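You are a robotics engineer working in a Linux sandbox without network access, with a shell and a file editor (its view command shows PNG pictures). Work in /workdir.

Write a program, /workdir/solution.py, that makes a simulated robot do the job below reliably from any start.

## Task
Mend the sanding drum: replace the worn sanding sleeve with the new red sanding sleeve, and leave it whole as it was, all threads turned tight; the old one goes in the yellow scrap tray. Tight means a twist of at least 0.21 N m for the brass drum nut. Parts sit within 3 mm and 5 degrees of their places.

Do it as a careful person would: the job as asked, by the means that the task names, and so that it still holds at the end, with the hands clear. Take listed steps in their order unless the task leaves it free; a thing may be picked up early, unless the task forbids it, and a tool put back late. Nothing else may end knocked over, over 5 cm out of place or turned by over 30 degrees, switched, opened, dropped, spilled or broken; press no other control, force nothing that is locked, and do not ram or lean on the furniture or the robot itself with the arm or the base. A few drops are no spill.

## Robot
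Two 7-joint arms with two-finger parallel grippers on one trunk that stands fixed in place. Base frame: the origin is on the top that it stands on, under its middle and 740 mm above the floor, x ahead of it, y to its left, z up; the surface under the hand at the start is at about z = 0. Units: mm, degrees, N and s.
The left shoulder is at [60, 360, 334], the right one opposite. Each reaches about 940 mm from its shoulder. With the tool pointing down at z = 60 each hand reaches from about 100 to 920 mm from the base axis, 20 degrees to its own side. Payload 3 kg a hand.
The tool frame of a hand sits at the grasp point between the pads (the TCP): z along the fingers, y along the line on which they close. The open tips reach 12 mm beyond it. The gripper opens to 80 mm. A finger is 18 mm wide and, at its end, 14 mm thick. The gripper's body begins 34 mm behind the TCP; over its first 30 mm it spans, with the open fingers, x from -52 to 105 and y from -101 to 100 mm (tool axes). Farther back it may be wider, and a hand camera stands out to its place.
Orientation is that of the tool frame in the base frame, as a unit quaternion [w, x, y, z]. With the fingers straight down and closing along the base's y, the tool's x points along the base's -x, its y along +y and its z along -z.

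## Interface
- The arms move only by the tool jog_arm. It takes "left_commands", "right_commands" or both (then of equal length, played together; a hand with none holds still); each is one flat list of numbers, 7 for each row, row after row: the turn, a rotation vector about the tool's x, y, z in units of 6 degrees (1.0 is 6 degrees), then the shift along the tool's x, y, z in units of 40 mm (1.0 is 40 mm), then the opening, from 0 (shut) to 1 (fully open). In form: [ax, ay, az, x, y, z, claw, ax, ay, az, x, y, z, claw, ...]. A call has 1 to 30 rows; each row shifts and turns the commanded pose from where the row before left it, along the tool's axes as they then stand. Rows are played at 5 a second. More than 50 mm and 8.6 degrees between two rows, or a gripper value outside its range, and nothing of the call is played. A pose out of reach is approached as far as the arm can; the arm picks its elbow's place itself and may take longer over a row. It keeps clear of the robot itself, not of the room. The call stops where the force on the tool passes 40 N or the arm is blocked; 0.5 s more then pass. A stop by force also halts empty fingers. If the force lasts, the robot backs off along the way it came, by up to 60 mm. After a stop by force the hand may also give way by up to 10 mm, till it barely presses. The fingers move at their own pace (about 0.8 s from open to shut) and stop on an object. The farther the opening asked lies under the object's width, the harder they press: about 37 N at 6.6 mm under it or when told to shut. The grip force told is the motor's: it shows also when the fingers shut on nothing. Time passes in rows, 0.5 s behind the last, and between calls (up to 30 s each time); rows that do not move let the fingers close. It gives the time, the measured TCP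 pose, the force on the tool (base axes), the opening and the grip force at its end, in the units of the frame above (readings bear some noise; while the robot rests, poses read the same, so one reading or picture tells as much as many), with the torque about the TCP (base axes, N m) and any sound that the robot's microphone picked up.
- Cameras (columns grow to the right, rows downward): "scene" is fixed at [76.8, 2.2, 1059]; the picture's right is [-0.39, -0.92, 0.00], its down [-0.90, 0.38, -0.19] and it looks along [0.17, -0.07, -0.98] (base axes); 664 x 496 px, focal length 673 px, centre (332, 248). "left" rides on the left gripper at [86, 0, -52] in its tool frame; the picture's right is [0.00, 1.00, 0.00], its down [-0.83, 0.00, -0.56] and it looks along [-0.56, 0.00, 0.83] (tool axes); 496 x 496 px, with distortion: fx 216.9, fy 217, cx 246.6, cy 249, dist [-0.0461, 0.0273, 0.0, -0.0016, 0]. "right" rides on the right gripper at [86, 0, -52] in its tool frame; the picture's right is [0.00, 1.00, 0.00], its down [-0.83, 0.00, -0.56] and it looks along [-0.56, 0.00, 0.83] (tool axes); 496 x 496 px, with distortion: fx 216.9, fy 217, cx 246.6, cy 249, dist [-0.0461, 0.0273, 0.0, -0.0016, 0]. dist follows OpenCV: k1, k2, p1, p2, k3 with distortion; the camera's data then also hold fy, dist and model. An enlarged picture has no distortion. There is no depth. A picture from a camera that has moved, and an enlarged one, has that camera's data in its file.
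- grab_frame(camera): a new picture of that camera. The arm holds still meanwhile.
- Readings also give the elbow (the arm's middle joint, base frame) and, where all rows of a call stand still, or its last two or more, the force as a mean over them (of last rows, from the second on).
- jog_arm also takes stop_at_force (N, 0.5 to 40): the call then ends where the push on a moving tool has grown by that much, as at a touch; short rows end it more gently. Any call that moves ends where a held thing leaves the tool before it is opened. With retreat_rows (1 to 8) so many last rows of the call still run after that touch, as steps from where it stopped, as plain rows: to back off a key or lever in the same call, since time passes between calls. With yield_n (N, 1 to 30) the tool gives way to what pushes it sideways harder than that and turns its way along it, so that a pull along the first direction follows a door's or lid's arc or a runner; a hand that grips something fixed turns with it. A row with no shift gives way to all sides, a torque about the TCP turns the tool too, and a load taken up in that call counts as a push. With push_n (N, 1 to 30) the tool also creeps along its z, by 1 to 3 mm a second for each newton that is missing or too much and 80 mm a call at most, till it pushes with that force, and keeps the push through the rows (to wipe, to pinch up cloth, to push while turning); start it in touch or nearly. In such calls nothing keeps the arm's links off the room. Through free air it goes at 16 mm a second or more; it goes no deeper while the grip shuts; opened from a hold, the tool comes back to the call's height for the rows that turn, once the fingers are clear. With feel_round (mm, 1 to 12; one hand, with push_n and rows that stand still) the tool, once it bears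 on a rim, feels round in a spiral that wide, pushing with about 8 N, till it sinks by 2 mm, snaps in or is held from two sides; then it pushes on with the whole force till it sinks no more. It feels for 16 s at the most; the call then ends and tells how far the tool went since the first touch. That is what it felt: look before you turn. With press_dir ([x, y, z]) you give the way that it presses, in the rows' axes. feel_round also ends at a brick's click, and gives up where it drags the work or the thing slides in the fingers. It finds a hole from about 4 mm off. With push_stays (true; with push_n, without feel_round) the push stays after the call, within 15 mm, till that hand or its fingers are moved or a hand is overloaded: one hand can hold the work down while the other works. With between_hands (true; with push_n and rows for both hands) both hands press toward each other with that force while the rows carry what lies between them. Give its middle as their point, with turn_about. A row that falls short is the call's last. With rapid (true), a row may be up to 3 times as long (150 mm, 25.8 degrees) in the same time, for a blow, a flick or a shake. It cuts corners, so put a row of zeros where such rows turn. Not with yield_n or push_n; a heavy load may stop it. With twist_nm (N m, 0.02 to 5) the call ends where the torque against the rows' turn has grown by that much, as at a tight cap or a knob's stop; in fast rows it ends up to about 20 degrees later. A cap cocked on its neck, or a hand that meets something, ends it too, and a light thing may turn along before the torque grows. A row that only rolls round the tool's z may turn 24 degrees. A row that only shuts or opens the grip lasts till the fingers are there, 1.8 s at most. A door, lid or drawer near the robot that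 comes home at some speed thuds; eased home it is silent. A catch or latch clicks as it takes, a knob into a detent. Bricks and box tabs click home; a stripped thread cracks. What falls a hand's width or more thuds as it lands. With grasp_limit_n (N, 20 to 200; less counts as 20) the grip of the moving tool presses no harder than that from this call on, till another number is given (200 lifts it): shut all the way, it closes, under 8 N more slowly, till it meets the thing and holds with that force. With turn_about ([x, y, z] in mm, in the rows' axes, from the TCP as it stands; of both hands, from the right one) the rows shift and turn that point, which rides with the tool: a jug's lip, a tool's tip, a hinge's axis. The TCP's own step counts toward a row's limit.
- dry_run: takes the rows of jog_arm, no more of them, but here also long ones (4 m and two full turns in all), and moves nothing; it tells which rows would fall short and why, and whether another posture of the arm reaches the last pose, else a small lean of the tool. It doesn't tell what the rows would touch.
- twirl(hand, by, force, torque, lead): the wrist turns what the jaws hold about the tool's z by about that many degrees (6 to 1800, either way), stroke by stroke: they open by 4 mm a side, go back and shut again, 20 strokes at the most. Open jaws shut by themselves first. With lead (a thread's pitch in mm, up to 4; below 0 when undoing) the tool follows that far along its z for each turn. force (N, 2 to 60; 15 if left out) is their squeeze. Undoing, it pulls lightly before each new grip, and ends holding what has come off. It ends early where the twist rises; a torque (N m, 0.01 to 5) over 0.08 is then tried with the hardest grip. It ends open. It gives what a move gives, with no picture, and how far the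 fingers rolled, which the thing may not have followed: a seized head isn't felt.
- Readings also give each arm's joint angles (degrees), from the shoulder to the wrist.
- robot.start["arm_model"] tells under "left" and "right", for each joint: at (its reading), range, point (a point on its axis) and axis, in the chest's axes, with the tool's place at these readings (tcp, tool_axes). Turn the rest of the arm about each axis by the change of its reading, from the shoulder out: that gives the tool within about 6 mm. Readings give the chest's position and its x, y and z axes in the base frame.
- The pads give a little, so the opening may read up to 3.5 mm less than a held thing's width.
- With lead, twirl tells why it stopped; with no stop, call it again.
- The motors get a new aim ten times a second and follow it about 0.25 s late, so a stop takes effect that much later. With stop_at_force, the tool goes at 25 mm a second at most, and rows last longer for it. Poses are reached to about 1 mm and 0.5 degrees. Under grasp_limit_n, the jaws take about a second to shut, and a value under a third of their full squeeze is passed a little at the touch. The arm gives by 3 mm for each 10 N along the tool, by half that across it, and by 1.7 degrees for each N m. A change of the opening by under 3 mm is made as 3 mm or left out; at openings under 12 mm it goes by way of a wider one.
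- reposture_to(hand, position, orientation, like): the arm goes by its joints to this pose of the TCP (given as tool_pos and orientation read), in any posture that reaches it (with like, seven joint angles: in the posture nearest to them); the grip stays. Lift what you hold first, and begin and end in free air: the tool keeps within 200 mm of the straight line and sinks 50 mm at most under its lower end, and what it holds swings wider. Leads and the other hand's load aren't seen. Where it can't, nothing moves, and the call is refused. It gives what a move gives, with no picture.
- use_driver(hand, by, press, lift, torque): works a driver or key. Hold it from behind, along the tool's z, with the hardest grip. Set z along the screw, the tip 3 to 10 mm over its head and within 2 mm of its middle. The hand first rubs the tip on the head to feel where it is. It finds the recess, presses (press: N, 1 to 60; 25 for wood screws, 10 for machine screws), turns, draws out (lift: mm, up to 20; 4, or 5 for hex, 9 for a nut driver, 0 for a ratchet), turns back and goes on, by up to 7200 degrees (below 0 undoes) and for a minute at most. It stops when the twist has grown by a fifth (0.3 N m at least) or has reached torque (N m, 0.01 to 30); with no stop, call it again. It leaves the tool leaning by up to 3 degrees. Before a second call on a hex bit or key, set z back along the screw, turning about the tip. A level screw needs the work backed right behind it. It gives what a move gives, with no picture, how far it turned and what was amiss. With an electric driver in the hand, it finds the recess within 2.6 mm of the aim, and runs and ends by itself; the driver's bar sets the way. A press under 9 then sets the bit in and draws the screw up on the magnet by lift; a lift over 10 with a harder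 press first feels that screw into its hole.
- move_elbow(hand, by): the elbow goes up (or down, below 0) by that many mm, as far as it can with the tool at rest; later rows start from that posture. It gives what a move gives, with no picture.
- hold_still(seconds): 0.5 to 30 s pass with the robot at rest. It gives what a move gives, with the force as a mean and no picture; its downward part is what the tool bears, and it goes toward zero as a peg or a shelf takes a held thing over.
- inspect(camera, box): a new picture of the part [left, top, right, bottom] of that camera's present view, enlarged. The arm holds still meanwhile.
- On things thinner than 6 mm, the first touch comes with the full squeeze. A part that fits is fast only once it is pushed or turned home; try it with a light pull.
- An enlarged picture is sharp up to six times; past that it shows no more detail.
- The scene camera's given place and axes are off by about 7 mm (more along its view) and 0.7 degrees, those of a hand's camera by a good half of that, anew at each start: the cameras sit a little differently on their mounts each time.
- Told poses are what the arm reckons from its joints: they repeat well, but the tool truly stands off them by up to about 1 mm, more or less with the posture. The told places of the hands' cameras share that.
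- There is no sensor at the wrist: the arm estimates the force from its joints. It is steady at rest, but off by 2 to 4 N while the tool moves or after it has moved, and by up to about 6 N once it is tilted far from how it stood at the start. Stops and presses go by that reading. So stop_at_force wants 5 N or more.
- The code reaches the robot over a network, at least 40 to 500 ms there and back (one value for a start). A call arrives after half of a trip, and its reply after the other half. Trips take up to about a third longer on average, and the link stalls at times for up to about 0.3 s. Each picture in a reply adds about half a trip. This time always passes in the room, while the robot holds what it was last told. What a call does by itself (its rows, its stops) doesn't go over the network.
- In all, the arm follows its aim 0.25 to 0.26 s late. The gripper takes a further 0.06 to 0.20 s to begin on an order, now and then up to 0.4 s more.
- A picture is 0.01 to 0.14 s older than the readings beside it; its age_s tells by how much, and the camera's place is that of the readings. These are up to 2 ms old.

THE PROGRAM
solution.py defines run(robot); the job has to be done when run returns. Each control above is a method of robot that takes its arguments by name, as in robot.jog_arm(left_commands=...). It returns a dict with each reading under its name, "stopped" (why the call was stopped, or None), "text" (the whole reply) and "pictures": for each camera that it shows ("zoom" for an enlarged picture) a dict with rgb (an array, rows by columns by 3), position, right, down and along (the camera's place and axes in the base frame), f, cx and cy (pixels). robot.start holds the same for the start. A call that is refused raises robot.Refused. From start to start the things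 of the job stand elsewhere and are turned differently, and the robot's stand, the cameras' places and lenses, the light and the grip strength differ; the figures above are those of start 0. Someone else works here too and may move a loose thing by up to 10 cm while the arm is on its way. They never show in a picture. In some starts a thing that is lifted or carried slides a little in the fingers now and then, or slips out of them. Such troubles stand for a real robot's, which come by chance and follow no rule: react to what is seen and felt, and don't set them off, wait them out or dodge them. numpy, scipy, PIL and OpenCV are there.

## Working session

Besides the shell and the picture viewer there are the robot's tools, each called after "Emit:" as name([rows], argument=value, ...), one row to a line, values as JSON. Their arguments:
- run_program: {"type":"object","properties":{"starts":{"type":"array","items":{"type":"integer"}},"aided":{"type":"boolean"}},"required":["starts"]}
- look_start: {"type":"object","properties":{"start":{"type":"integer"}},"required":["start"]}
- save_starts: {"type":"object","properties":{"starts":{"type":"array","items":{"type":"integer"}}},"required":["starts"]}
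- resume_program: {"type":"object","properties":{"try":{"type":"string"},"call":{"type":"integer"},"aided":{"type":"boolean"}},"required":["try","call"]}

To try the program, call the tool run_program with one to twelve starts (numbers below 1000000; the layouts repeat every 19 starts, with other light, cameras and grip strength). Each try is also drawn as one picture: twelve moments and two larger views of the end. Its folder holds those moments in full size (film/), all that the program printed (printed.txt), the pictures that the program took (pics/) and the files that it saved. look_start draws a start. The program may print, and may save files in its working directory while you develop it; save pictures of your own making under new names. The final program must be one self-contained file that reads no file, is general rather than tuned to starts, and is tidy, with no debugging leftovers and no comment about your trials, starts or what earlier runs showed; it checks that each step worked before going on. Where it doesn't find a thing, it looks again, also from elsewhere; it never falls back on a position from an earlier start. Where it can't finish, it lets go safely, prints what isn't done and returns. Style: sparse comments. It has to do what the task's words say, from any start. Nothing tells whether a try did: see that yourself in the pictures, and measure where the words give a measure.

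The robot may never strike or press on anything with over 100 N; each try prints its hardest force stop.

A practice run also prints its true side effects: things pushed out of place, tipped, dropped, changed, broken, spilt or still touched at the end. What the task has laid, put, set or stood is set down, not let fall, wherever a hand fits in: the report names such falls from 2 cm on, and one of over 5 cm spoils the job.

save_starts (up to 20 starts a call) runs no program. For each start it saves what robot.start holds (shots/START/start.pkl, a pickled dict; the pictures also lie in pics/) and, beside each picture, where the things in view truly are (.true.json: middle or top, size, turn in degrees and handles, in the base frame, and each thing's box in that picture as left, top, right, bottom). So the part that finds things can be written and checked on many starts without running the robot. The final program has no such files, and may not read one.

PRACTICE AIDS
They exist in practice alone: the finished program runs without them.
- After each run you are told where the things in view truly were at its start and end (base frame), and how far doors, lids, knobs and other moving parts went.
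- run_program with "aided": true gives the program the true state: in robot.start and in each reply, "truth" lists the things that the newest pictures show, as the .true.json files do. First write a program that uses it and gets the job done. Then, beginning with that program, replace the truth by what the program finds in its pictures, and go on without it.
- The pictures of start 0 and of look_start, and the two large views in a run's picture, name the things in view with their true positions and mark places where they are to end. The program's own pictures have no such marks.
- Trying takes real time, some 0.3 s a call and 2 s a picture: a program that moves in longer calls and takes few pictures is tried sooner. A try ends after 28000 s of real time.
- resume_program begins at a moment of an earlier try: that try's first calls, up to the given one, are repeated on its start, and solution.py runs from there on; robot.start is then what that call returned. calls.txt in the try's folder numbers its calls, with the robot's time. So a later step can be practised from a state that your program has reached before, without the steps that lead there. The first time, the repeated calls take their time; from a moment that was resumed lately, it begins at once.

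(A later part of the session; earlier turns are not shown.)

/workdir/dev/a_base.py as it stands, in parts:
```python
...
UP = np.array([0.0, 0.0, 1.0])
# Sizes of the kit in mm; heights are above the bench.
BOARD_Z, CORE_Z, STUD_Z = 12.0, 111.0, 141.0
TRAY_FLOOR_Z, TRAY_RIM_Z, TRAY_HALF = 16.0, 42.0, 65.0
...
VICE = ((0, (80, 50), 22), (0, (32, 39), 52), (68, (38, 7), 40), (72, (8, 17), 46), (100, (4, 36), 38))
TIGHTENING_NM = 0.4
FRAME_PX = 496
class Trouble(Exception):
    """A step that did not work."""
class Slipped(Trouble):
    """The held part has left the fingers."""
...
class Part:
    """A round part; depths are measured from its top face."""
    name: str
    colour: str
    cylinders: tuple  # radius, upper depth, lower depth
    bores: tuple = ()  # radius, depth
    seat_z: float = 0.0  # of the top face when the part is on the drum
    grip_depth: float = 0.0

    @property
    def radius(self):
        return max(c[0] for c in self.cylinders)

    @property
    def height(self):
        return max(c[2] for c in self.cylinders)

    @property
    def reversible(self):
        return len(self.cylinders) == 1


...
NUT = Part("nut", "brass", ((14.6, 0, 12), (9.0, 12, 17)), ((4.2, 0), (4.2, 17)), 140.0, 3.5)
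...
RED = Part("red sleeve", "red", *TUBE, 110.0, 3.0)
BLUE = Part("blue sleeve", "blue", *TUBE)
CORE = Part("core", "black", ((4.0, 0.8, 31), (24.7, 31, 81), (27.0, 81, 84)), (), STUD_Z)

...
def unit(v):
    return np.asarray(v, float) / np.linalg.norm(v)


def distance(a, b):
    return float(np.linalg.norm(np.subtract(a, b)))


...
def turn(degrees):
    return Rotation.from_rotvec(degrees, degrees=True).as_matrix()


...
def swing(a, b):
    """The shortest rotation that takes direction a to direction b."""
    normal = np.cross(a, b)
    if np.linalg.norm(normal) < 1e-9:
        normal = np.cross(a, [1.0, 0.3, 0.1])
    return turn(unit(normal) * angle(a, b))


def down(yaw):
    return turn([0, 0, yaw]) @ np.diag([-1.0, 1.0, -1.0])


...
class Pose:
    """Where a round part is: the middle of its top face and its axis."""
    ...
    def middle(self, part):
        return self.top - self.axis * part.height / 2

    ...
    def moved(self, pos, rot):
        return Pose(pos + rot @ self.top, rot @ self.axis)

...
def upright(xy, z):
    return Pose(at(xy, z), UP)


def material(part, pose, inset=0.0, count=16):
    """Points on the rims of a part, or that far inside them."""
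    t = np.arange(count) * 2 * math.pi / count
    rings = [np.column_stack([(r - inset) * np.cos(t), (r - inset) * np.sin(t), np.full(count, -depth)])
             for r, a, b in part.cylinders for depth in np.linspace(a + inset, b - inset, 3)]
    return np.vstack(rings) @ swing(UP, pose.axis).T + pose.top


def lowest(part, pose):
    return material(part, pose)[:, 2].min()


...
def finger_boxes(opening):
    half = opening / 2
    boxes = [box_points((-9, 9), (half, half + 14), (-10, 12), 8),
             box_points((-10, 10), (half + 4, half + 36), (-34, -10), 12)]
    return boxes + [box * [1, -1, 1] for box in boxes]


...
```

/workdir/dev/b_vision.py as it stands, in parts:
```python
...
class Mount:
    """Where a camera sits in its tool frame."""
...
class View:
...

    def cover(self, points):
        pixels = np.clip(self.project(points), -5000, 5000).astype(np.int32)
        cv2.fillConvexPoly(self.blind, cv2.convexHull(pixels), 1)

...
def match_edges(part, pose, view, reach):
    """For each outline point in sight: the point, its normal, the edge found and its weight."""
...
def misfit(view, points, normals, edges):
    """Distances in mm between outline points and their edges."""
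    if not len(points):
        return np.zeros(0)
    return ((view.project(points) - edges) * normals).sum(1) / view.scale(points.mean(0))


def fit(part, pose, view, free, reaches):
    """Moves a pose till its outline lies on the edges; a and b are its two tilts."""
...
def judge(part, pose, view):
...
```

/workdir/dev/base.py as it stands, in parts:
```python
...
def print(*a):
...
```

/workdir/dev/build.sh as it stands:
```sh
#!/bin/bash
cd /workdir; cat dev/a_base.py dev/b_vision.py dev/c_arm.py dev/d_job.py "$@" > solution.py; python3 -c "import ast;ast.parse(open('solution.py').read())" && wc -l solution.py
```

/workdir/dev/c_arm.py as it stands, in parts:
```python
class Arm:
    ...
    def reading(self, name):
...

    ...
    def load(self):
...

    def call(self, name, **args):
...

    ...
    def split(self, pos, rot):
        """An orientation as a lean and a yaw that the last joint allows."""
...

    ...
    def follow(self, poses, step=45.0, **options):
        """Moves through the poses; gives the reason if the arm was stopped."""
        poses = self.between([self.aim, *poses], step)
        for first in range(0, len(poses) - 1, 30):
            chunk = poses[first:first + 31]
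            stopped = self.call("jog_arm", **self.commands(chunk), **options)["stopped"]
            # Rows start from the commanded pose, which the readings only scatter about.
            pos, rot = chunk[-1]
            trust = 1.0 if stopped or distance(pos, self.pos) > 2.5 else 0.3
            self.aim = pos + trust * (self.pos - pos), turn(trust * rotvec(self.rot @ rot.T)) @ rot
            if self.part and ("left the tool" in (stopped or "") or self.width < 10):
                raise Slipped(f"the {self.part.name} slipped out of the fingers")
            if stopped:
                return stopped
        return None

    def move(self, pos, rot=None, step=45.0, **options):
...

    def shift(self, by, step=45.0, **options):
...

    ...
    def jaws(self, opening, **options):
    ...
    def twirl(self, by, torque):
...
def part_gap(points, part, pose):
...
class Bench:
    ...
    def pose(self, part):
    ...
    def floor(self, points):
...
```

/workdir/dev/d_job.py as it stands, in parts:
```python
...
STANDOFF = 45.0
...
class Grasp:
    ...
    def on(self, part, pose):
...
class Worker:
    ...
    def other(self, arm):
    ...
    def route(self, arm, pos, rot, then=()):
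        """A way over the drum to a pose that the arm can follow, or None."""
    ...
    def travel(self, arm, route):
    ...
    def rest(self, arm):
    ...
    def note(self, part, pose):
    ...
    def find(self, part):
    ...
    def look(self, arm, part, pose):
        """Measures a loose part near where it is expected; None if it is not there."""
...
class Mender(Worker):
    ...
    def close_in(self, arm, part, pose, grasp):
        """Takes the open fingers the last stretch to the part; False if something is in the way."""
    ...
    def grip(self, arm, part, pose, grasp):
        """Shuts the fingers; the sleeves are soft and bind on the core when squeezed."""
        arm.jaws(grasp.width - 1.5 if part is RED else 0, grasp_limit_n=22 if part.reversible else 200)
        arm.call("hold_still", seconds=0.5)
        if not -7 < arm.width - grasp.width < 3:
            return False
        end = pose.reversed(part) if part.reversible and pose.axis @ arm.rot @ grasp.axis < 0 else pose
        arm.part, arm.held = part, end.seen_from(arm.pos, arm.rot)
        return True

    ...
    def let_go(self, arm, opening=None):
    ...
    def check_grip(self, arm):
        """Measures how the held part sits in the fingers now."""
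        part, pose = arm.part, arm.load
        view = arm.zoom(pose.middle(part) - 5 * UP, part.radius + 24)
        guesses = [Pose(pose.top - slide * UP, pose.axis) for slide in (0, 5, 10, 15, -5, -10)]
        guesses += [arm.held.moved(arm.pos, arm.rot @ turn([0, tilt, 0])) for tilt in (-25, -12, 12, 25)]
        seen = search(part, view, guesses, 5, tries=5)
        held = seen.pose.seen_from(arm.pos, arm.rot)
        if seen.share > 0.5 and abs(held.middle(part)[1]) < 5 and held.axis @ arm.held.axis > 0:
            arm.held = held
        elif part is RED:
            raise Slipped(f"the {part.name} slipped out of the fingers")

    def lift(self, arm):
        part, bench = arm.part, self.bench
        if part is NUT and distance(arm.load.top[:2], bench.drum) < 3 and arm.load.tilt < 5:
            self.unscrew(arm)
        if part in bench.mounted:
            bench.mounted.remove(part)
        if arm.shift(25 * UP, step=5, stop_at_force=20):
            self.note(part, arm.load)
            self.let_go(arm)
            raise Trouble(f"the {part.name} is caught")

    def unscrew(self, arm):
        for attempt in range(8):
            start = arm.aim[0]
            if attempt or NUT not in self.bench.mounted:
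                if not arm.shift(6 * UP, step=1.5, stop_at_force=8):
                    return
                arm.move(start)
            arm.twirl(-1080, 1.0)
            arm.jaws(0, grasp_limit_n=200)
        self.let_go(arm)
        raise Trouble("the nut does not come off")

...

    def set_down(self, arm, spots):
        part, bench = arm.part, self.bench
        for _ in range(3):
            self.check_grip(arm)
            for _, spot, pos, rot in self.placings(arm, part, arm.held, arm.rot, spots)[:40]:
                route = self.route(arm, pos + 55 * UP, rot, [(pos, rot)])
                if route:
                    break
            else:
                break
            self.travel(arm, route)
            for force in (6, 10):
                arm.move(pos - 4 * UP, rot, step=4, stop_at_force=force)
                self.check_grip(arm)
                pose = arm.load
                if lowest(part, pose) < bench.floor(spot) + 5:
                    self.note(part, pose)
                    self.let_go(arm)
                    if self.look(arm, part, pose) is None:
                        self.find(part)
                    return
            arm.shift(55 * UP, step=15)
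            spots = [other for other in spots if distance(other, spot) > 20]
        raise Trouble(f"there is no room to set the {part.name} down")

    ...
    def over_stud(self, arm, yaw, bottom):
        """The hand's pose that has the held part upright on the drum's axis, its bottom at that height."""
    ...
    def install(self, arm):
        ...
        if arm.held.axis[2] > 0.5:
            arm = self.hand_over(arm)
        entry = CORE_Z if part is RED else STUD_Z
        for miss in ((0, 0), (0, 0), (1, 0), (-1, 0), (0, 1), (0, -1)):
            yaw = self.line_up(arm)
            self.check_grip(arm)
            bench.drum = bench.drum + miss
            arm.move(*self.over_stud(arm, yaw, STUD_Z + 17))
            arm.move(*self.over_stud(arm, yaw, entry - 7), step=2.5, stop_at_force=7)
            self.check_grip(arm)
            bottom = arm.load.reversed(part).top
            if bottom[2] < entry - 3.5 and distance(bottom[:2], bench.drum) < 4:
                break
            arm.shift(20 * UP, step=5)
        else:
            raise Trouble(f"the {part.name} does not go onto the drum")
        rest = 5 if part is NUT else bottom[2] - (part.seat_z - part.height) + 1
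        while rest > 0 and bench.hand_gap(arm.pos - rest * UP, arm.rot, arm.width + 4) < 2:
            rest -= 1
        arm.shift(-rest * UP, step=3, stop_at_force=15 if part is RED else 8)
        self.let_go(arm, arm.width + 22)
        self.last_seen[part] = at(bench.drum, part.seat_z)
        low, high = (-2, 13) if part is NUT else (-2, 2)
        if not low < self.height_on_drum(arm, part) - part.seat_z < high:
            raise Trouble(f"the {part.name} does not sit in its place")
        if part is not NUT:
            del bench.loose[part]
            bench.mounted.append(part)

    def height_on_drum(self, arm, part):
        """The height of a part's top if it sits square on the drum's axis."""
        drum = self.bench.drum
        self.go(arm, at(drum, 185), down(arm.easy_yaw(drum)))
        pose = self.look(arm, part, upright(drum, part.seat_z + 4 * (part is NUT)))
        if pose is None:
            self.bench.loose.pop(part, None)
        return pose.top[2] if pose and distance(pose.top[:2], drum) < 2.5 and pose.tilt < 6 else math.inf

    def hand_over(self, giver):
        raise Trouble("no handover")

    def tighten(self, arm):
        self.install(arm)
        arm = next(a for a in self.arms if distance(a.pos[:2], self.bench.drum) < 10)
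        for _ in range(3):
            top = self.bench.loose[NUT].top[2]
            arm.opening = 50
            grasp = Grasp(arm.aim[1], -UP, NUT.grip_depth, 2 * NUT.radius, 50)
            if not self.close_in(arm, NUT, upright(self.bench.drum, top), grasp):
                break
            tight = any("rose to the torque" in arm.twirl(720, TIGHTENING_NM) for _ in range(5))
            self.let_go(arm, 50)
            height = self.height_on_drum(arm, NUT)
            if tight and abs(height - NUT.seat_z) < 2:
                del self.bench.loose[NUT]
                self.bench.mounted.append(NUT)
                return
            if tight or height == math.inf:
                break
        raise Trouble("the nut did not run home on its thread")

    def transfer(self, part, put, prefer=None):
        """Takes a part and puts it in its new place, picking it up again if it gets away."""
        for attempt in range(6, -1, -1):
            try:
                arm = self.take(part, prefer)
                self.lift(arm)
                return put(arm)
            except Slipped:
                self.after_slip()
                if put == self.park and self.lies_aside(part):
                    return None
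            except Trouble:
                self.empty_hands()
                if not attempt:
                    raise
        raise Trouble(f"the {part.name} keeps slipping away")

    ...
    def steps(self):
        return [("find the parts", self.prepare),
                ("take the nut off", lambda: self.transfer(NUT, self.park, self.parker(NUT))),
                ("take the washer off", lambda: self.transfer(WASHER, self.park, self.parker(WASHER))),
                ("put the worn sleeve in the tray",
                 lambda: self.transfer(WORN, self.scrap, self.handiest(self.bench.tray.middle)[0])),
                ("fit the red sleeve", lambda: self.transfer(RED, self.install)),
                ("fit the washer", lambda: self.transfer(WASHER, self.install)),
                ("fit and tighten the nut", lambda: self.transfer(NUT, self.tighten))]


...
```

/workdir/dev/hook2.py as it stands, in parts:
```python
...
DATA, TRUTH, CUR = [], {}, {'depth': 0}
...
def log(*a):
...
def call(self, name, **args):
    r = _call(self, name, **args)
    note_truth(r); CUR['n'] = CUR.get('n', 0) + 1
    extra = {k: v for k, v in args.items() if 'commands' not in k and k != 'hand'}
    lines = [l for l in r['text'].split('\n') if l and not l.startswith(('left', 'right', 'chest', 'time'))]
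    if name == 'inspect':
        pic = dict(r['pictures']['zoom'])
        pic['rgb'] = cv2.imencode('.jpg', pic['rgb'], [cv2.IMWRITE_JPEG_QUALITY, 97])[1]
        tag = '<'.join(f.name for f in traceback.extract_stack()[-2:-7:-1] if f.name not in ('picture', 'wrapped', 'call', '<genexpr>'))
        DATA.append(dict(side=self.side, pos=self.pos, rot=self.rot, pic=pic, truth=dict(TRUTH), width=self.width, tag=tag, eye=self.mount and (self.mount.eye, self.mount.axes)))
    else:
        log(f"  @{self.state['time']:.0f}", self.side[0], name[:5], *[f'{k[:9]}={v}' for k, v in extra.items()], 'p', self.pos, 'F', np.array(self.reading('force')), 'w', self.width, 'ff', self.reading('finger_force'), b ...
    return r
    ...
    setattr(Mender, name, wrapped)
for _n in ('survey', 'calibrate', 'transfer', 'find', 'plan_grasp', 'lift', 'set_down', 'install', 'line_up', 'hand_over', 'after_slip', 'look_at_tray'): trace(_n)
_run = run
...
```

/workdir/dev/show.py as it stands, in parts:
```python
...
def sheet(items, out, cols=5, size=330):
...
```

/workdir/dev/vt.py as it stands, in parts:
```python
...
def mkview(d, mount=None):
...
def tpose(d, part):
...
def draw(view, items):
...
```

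```bash
cd /workdir; cat > /tmp/v1.py <<'EOF'
exec(open('/workdir/dev/vt.py').read())
D = load('012_start0')
items = []
for i in (28, 34, 35, 29):
    d = D[i]; v = mkview(d, Mount(*d['eye']))
    name, cyl, bores, top, axis, share, guesses, span, free, tries = d['fits'][0]
    part = Part(name, 'red' if 'red' in name else '', cyl, bores)
    items.append((draw(v, [(part, Pose(top, axis))]), f'{i} {share:.2f}'))
sheet(items, '/workdir/pics/a.png', 2, 600)
EOF
python3 /tmp/v1.py
```

```text
(no output)
```

View /workdir/pics/a.png

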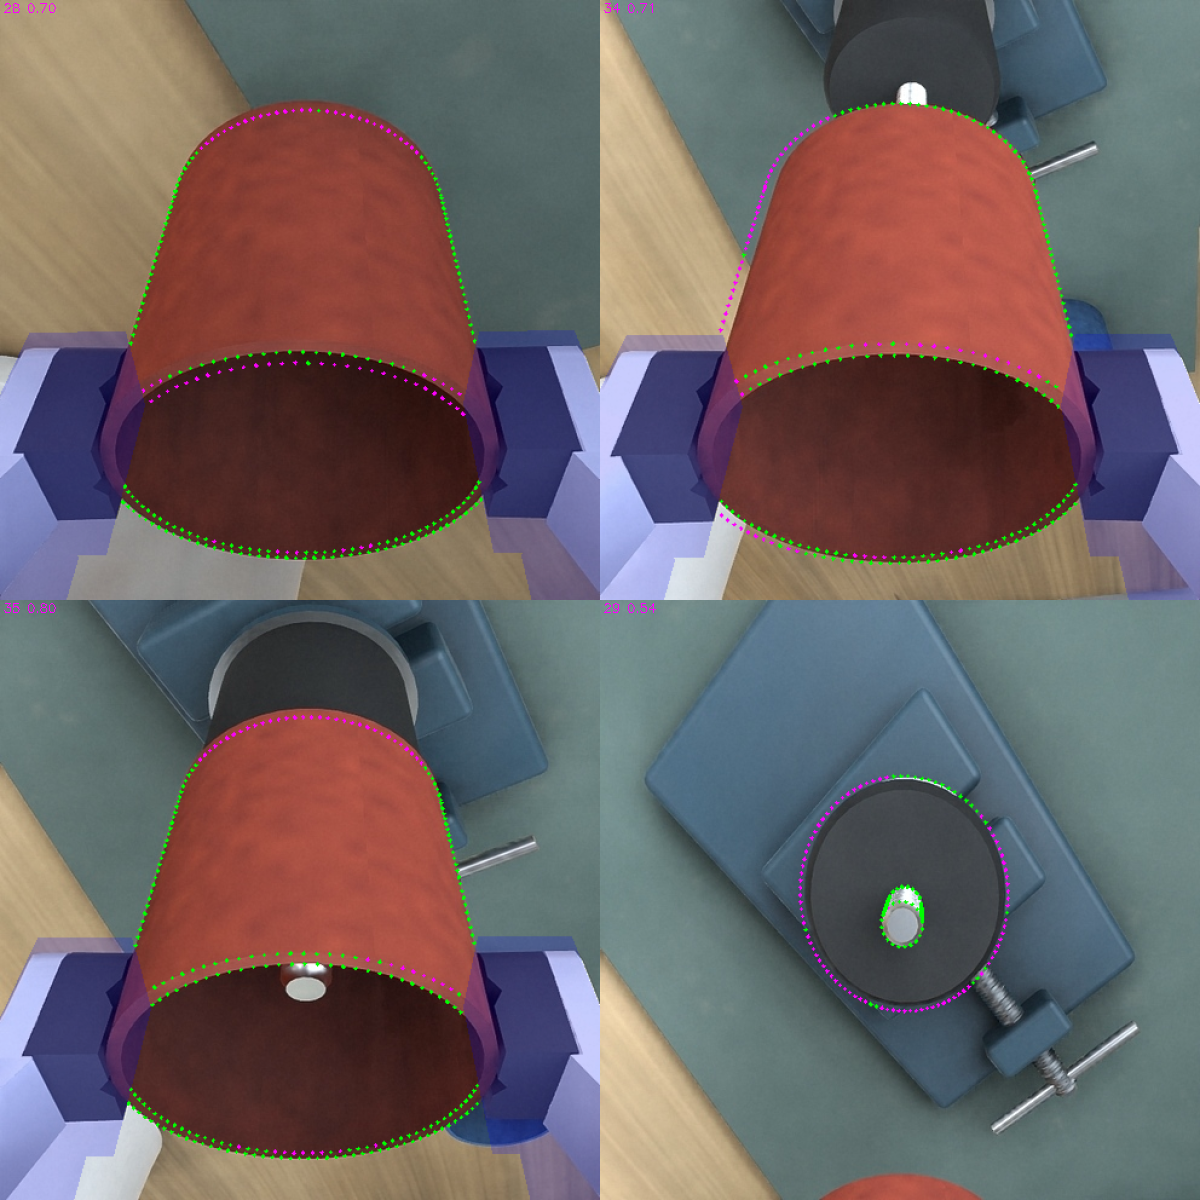

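```bash
cd /workdir; cat > /tmp/v2.py <<'EOF'
exec(open('/workdir/dev/vt.py').read())
D = load('012_start0')
for i in (28, 33, 34, 35):
    d = D[i]; res = []
    name, cyl, bores, top, axis, share, guesses, span, free, tries = d['fits'][0]
    t = tpose(d, RED)
    for ex in (0, .01, .02, .03, .04, .05, .06):
      for ey in (0, .01, .02, .03, .04, .05):
        v = mkview(d, Mount(*d['eye']))
        S = d['rot'] @ np.diag([1 + ex, 1 - ey, 1]) @ d['rot'].T
        c = t.top
        v.eye, v.axes = c + np.linalg.solve(S, v.eye - c), S.T @ v.axes
        s = judge(RED, fit(RED, t, v, 'xyzab', (2, 1.2, .8, .6, .6)), v)
        pts, nrm, edges, w = match_edges(RED, s.pose, v, 0.6)
        rms = np.sqrt((w * misfit(v, pts, nrm, edges) ** 2).sum() / w.sum())
        res.append((round(s.share, 3), round(rms, 2), ex, ey, s.pose.middle(RED) - t.middle(RED), round(s.pose.tilt, 1)))
    print(i, d['width'])
    for r in sorted(res, key=lambda r: -r[0])[:4]: print('  ', r)
# core
D7 = load('012_start7')
for d in [D[29], D[32], D7[38], D7[41], D7[55]]:
    res = []
    name, cyl, bores, top, axis, share, guesses, span, free, tries = d['fits'][0]
    v = mkview(d, Mount(*d['eye']))
    for r0 in (22, 22.5, 23, 23.5):
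      for z0 in (30.5, 31, 31.5):
        for r1 in (24.4, 24.7, 25):
          for z1 in (33, 35, 37):
            P = Part('c', '', ((4.0, 0.8, 31), (r0, z0, z1), (r1, z1, 81), (27, 81, 84)))
            s = judge(P, fit(P, upright(top, 141), v, 'xy', (1, .6)), v)
            res.append((round(s.share, 3), r0, z0, r1, z1, s.pose.top))
    print(share, sorted(res, key=lambda r: -r[0])[:3])
EOF
python3 /tmp/v2.py
```

```text
28 52.2
   (np.float64(0.927), np.float64(0.1), 0.03, 0.02, array([-0.65, -1.07, -0.02]), 0.7)
   (np.float64(0.927), np.float64(0.13), 0.05, 0.01, array([-1.03, -1.83, -0.53]), 0.9)
   (np.float64(0.927), np.float64(0.12), 0.06, 0.01, array([-1.13, -2.05, -0.67]), 1.1)
   (np.float64(0.926), np.float64(0.12), 0, 0.04, array([0.03, 0.3 , 0.86]), 0.4)
33 52.2
   (np.float64(0.905), np.float64(0.11), 0, 0.03, array([-0.13, -0.85,  0.15]), 0.1)
   (np.float64(0.905), np.float64(0.11), 0.02, 0.02, array([-0.34, -1.71, -0.35]), 0.4)
   (np.float64(0.905), np.float64(0.12), 0.04, 0.01, array([-0.55, -2.53, -0.86]), 0.6)
   (np.float64(0.905), np.float64(0.15), 0.04, 0.02, array([-0.46, -2.18, -0.63]), 0.6)
34 52.2
   (np.float64(0.877), np.float64(0.16), 0.06, 0.01, array([-0.82, -2.41, -0.62]), 1.3)
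   (np.float64(0.876), np.float64(0.13), 0.03, 0.02, array([-0.56, -1.37,  0.04]), 0.9)
   (np.float64(0.876), np.float64(0.15), 0.04, 0.02, array([-0.61, -1.6 , -0.1 ]), 1.1)
   (np.float64(0.876), np.float64(0.14), 0.05, 0.01, array([-0.76, -2.19, -0.48]), 1.2)
35 52.2
   (np.float64(0.941), np.float64(0.14), 0.01, 0.03, array([-0.22, -0.6 ,  0.39]), 1.5)
   (np.float64(0.94), np.float64(0.15), 0, 0.03, array([-0.16, -0.35,  0.52]), 1.3)
   (np.float64(0.94), np.float64(0.15), 0.02, 0.02, array([-0.37, -1.21,  0.02]), 1.6)
   (np.float64(0.934), np.float64(0.16), 0, 0.04, array([-0.06,  0.04,  0.76]), 1.4)
0.5375364799445653 [(np.float64(0.965), 22.5, 31.5, 24.4, 35, array([315.91, -38.72, 141.  ])), (np.float64(0.962), 22.5, 31, 24.4, 35, array([315.91, -38.71, 141.  ])), (np.float64(0.96), 22.5, 31.5, 24.7, 37, array([315.87, -38.79, 141.  ]))]
0.6457035235234118 [(np.float64(0.98), 22.5, 31.5, 24.7, 37, array([315.63, -38.84, 141.  ])), (np.float64(0.974), 22.5, 31.5, 24.4, 35, array([315.67, -38.76, 141.  ])), (np.float64(0.973), 22.5, 31, 24.7, 37, array([315.63, -38.85, 141.  ]))]
0.5359024430820153 [(np.float64(0.973), 22.5, 31.5, 24.7, 37, array([282.73, -99.35, 141.  ])), (np.float64(0.968), 22.5, 31, 24.7, 37, array([282.73, -99.36, 141.  ])), (np.float64(0.968), 22.5, 31.5, 24.4, 35, array([282.77, -99.28, 141.  ]))]
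0.5786765019779505 [(np.float64(0.979), 22.5, 31.5, 24.7, 37, array([282.78, -99.19, 141.  ])), (np.float64(0.977), 22.5, 31.5, 24.4, 35, array([282.8 , -99.14, 141.  ])), (np.float64(0.976), 22.5, 31, 24.7, 37, array([282.78, -99.19, 141.  ]))]
0.6261993425893573 [(np.float64(0.975), 22.5, 31.5, 24.7, 37, array([282.77, -99.05, 141.  ])), (np.float64(0.974), 22.5, 31.5, 24.4, 35, array([282.8, -99. , 141. ])), (np.float64(0.97), 22.5, 31, 24.7, 37, array([282.77, -99.06, 141.  ]))]
```

```bash
cd /workdir; python3 - <<'EOF'
import re
def sub(path, old, new, count=1):
    s = open(path).read()
    assert s.count(old) >= 1, (path, old[:60])
    assert count != 1 or s.count(old) == 1, ('many', old[:60])
    open(path, 'w').write(s.replace(old, new))
A, B, C, D = ['dev/' + n for n in ('a_base.py', 'b_vision.py', 'c_arm.py', 'd_job.py')]
sub(A, 'BOARD_Z, CORE_Z, STUD_Z = 12.0, 111.0, 141.0', 'BOARD_Z, CORE_Z, STUD_Z = 12.0, 110.0, 141.0')
sub(A, '((4.0, 0.8, 31), (24.7, 31, 81), (27.0, 81, 84))', '((4.0, 0.8, 31), (22.5, 31, 36), (24.6, 36, 81), (27.0, 81, 84))')
sub(B, '''    def cover(self, points):''', '''    def squash(self, pose, direction, share):
        """Lets a round outline stand for one that is pressed oval along a direction."""
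        across = unit(np.cross(direction, pose.axis))
        stretch = np.eye(3) - share * np.outer(direction, direction) + share / 2 * np.outer(across, across)
        self.eye, self.axes = pose.top + np.linalg.solve(stretch, self.eye - pose.top), stretch @ self.axes

    def cover(self, points):''')
sub(C, '''    @property
    def load(self):''', '''    @property
    def squeeze(self):
        return self.reading("finger_force")

    @property
    def load(self):''')
sub(C, '''            if self.part and ("left the tool" in (stopped or "") or self.width < 10):
                raise Slipped(f"the {self.part.name} slipped out of the fingers")
            if stopped:
                return stopped
        return None
''', '''            if "left the tool" in (stopped or ""):
                self.jaws(self.opening)
            self.feel_grip()
            if stopped:
                return stopped
        return None

    def feel_grip(self):
        if self.part and (self.width < 10 or self.squeeze < 1.5):
            raise Slipped(f"the {self.part.name} slipped out of the fingers")
''')
sub(D, '''        arm.jaws(grasp.width - 1.5 if part is RED else 0, grasp_limit_n=22 if part.reversible else 200)
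        arm.call("hold_still", seconds=0.5)
        if not -7 < arm.width - grasp.width < 3:
            return False
''', '''        for opening in (grasp.width - 5, grasp.width - 8) if part is RED else (0, 0):
            arm.jaws(opening, grasp_limit_n=22 if part.reversible else 200)
            if arm.squeeze > 7:
                break
        if arm.squeeze <= 7 or not -7 < arm.width - grasp.width < 3:
            return False
''')
sub(D, '''the sleeves are soft and bind on the core when squeezed."""''', '''lightly on the new sleeve, which is soft and has to stay nearly round."""''')
sub(D, '''        guesses = [Pose(pose.top - slide * UP, pose.axis) for slide in (0, 5, 10, 15, -5, -10)]
''', '''        arm.feel_grip()
        if part is RED:
            view.squash(pose, arm.rot[:, 1], max(0, 1 - (arm.width + arm.squeeze / 20) / (2 * part.radius)))
        guesses = [Pose(pose.top - slide * UP, pose.axis) for slide in (0, 5, 10, 15, -5, -10)]
''')
sub(D, '''        if seen.share > 0.5 and abs(held.middle(part)[1]) < 5 and held.axis @ arm.held.axis > 0:
            arm.held = held
        elif part is RED:
            raise Slipped(f"the {part.name} slipped out of the fingers")
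''', '''        between_pads = abs(held.middle(part)[1]) < 5 and part_gap(np.vstack(finger_boxes(arm.width)), part, held) < 3
        if seen.share > 0.5 and between_pads and held.axis @ arm.held.axis > 0:
            arm.held = held
''')
sub(D, 'distance(arm.load.top[:2], bench.drum) < 3 and arm.load.tilt < 5', 'distance(arm.load.top[:2], bench.drum) < 10 and arm.load.tilt < 15')
sub(D, '''            arm.twirl(-1080, 1.0)
            arm.jaws(0, grasp_limit_n=200)
''', '''            arm.twirl(-1080, 1.0)
            arm.jaws(0, grasp_limit_n=200)
            self.bench.drum = arm.pos[:2]
''')
sub(D, '''            for force in (6, 10):
                arm.move(pos - 4 * UP, rot, step=4, stop_at_force=force)
                self.check_grip(arm)
                pose = arm.load
                if lowest(part, pose) < bench.floor(spot) + 5:
                    self.note(part, pose)
                    self.let_go(arm)
                    if self.look(arm, part, pose) is None:
                        self.find(part)
                    return
''', '''            if self.lower(arm, bench.floor(spot)):
                pose = arm.load
                self.note(part, pose)
                self.let_go(arm)
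                if self.look(arm, part, pose) is None:
                    self.find(part)
                return
''')
sub(D, '''    def set_down(self, arm, spots):''', '''    def lower(self, arm, floor):
        """Lowers the hand till it touches; True if the held part is then on the floor."""
        self.check_grip(arm)
        for force in (6, 10):
            points = np.vstack([material(arm.part, arm.held), *finger_boxes(arm.width)])
            air = arm.pos[2] + (points @ arm.rot[2]).min() - floor
            if air < 6 or not arm.shift((4 - air) * UP, step=4, stop_at_force=force):
                arm.shift(-7 * UP, step=1, stop_at_force=force)
            self.check_grip(arm)
            if lowest(arm.part, arm.load) < floor + 5:
                return True
        return False

    def set_down(self, arm, spots):''')
sub(D, '''            arm.move(*self.over_stud(arm, yaw, entry - 7), step=2.5, stop_at_force=7)
''', '''            for force in (7, 14) if part is RED else (7,):
                if not arm.move(*self.over_stud(arm, yaw, entry - 7), step=2, stop_at_force=force):
                    break
''')
sub(D, '''        return pose.top[2] if pose and distance(pose.top[:2], drum) < 2.5 and pose.tilt < 6 else math.inf

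    def hand_over(self, giver):
        raise Trouble("no handover")
''', '''        return pose.top[2] if pose and distance(pose.top[:2], drum) < 10 and pose.tilt < 5 else math.inf

    def hand_over(self, giver):
        """Turns an upturned part over by passing it to the other hand, palm to palm."""
        taker, part = self.other(giver), giver.part
        width = 2 * part.cylinders[0][0]
        self.rest(taker)
        for x, yaw, quarter in product((420, 360, 480), (0, 90, -90, 180), (90, -90)):
            facing = turn([-90 * giver.sign, 0, 0]) @ down(yaw)
            place, rot = np.array([x, 0.0, 310]), facing @ swing(giver.held.axis, UP)
            grasp = Grasp(facing @ turn([180, 0, 0]) @ turn([0, 0, quarter]), -UP, part.grip_depth, width, width + 22)
            pos, turned = grasp.on(part, giver.held.moved(place, rot))
            offer = self.route(giver, place, rot)
            fetch = offer and self.route(taker, pos - 2 * STANDOFF * turned[:, 2], turned, [(pos, turned)])
            if fetch:
                break
        else:
            raise Trouble(f"the hands cannot meet to turn the {part.name} over")
        self.travel(giver, offer)
        taker.opening = grasp.opening
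        self.travel(taker, fetch)
        self.check_grip(giver)
        taken = self.close_in(taker, part, giver.load, grasp) and self.grip(taker, part, giver.load, grasp)
        leaver = giver if taken else taker
        self.let_go(leaver)
        leaver.shift(-STANDOFF * leaver.aim[1][:, 2])
        self.rest(leaver)
        if not taken:
            raise Trouble(f"the {part.name} could not be passed to the other hand")
        self.check_grip(taker)
        return taker
''')
sub(D, '''        if part is not NUT:
            del bench.loose[part]
            bench.mounted.append(part)
''', '''        if part is NUT:
            self.tighten(arm)
        del bench.loose[part]
        bench.mounted.append(part)
''')
s = open(D).read()
i, j = s.index('    def tighten(self, arm):'), s.index('    def transfer(self')
s = s[:i] + '''    def tighten(self, arm):
        for torque in TIGHTENING_NM:
            grasp = Grasp(arm.aim[1], -UP, NUT.grip_depth, 2 * NUT.radius, 50)
            arm.opening = grasp.opening
            if not self.close_in(arm, NUT, Pose(self.bench.loose[NUT].top, UP), grasp):
                self.let_go(arm, grasp.opening)
                break
            tight = any("rose to the torque" in arm.twirl(720, torque) for _ in range(5))
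            self.bench.drum = arm.pos[:2]
            self.let_go(arm, grasp.opening)
            height = self.height_on_drum(arm, NUT)
            if tight and abs(height - NUT.seat_z) < 2.5:
                return
            if tight or height == math.inf:
                break
        raise Trouble("the nut did not run home on its thread")

''' + s[j:]
s = s.replace('self.transfer(NUT, self.tighten)', 'self.transfer(NUT, self.install)')
open(D, 'w').write(s)
sub(A, 'TIGHTENING_NM = 0.4', 'TIGHTENING_NM = 0.4, 0.35, 0.3  # the lower ones are for fingers that slip')
EOF
python3 - <<'EOF'
s = open('/workdir/dev/hook2.py').read()
s = s.replace("if l and not l.startswith(('left', 'right', 'chest', 'time'))", "if l and not l.startswith(('left', 'right', 'chest', 'time', 'stops so far', 'strokes'))")
s = s.replace("'hand_over', 'after_slip'", "'hand_over', 'tighten', 'after_slip'")
s = s.replace("    lines = [l for l in r['text']", "    hard = [l for l in r['text'].split('\\n') if l.startswith('stops so far')]\n    if hard and hard != CUR.get('hard'): CUR['hard'] = hard; log('  HARD', hard[0])\n    lines = [l for l in r['text']")
s = s.replace("'|'.join(lines)[:110", "'|'.join(lines).replace('the force on the tool changed by as much as was asked for', 'touch')[:90")
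open('/workdir/dev/hook2.py', 'w').write(s)
EOF
cat > dev/sm.sh <<'EOF'
#!/bin/bash
# summary of runs: sm.sh 016
for r in /workdir/runs/$1_start*; do echo "== $(basename $r): $(tail -1 $r/printed.txt | cut -c1-110)"; grep -E "^!|^> (find|hand_over)|HARD|DROP" $r/log.txt | cut -c1-${2:-90} | awk '{printf "%s; ", $0} END {print ""}' | sed -e 's/ n [0-9]* dry [0-9]*//g' -e 's/  */ /g' | cut -c1-${3:-700}; done
EOF
chmod +x dev/sm.sh; dev/build.sh dev/hook2.py
```

```text
1447 solution.py
```

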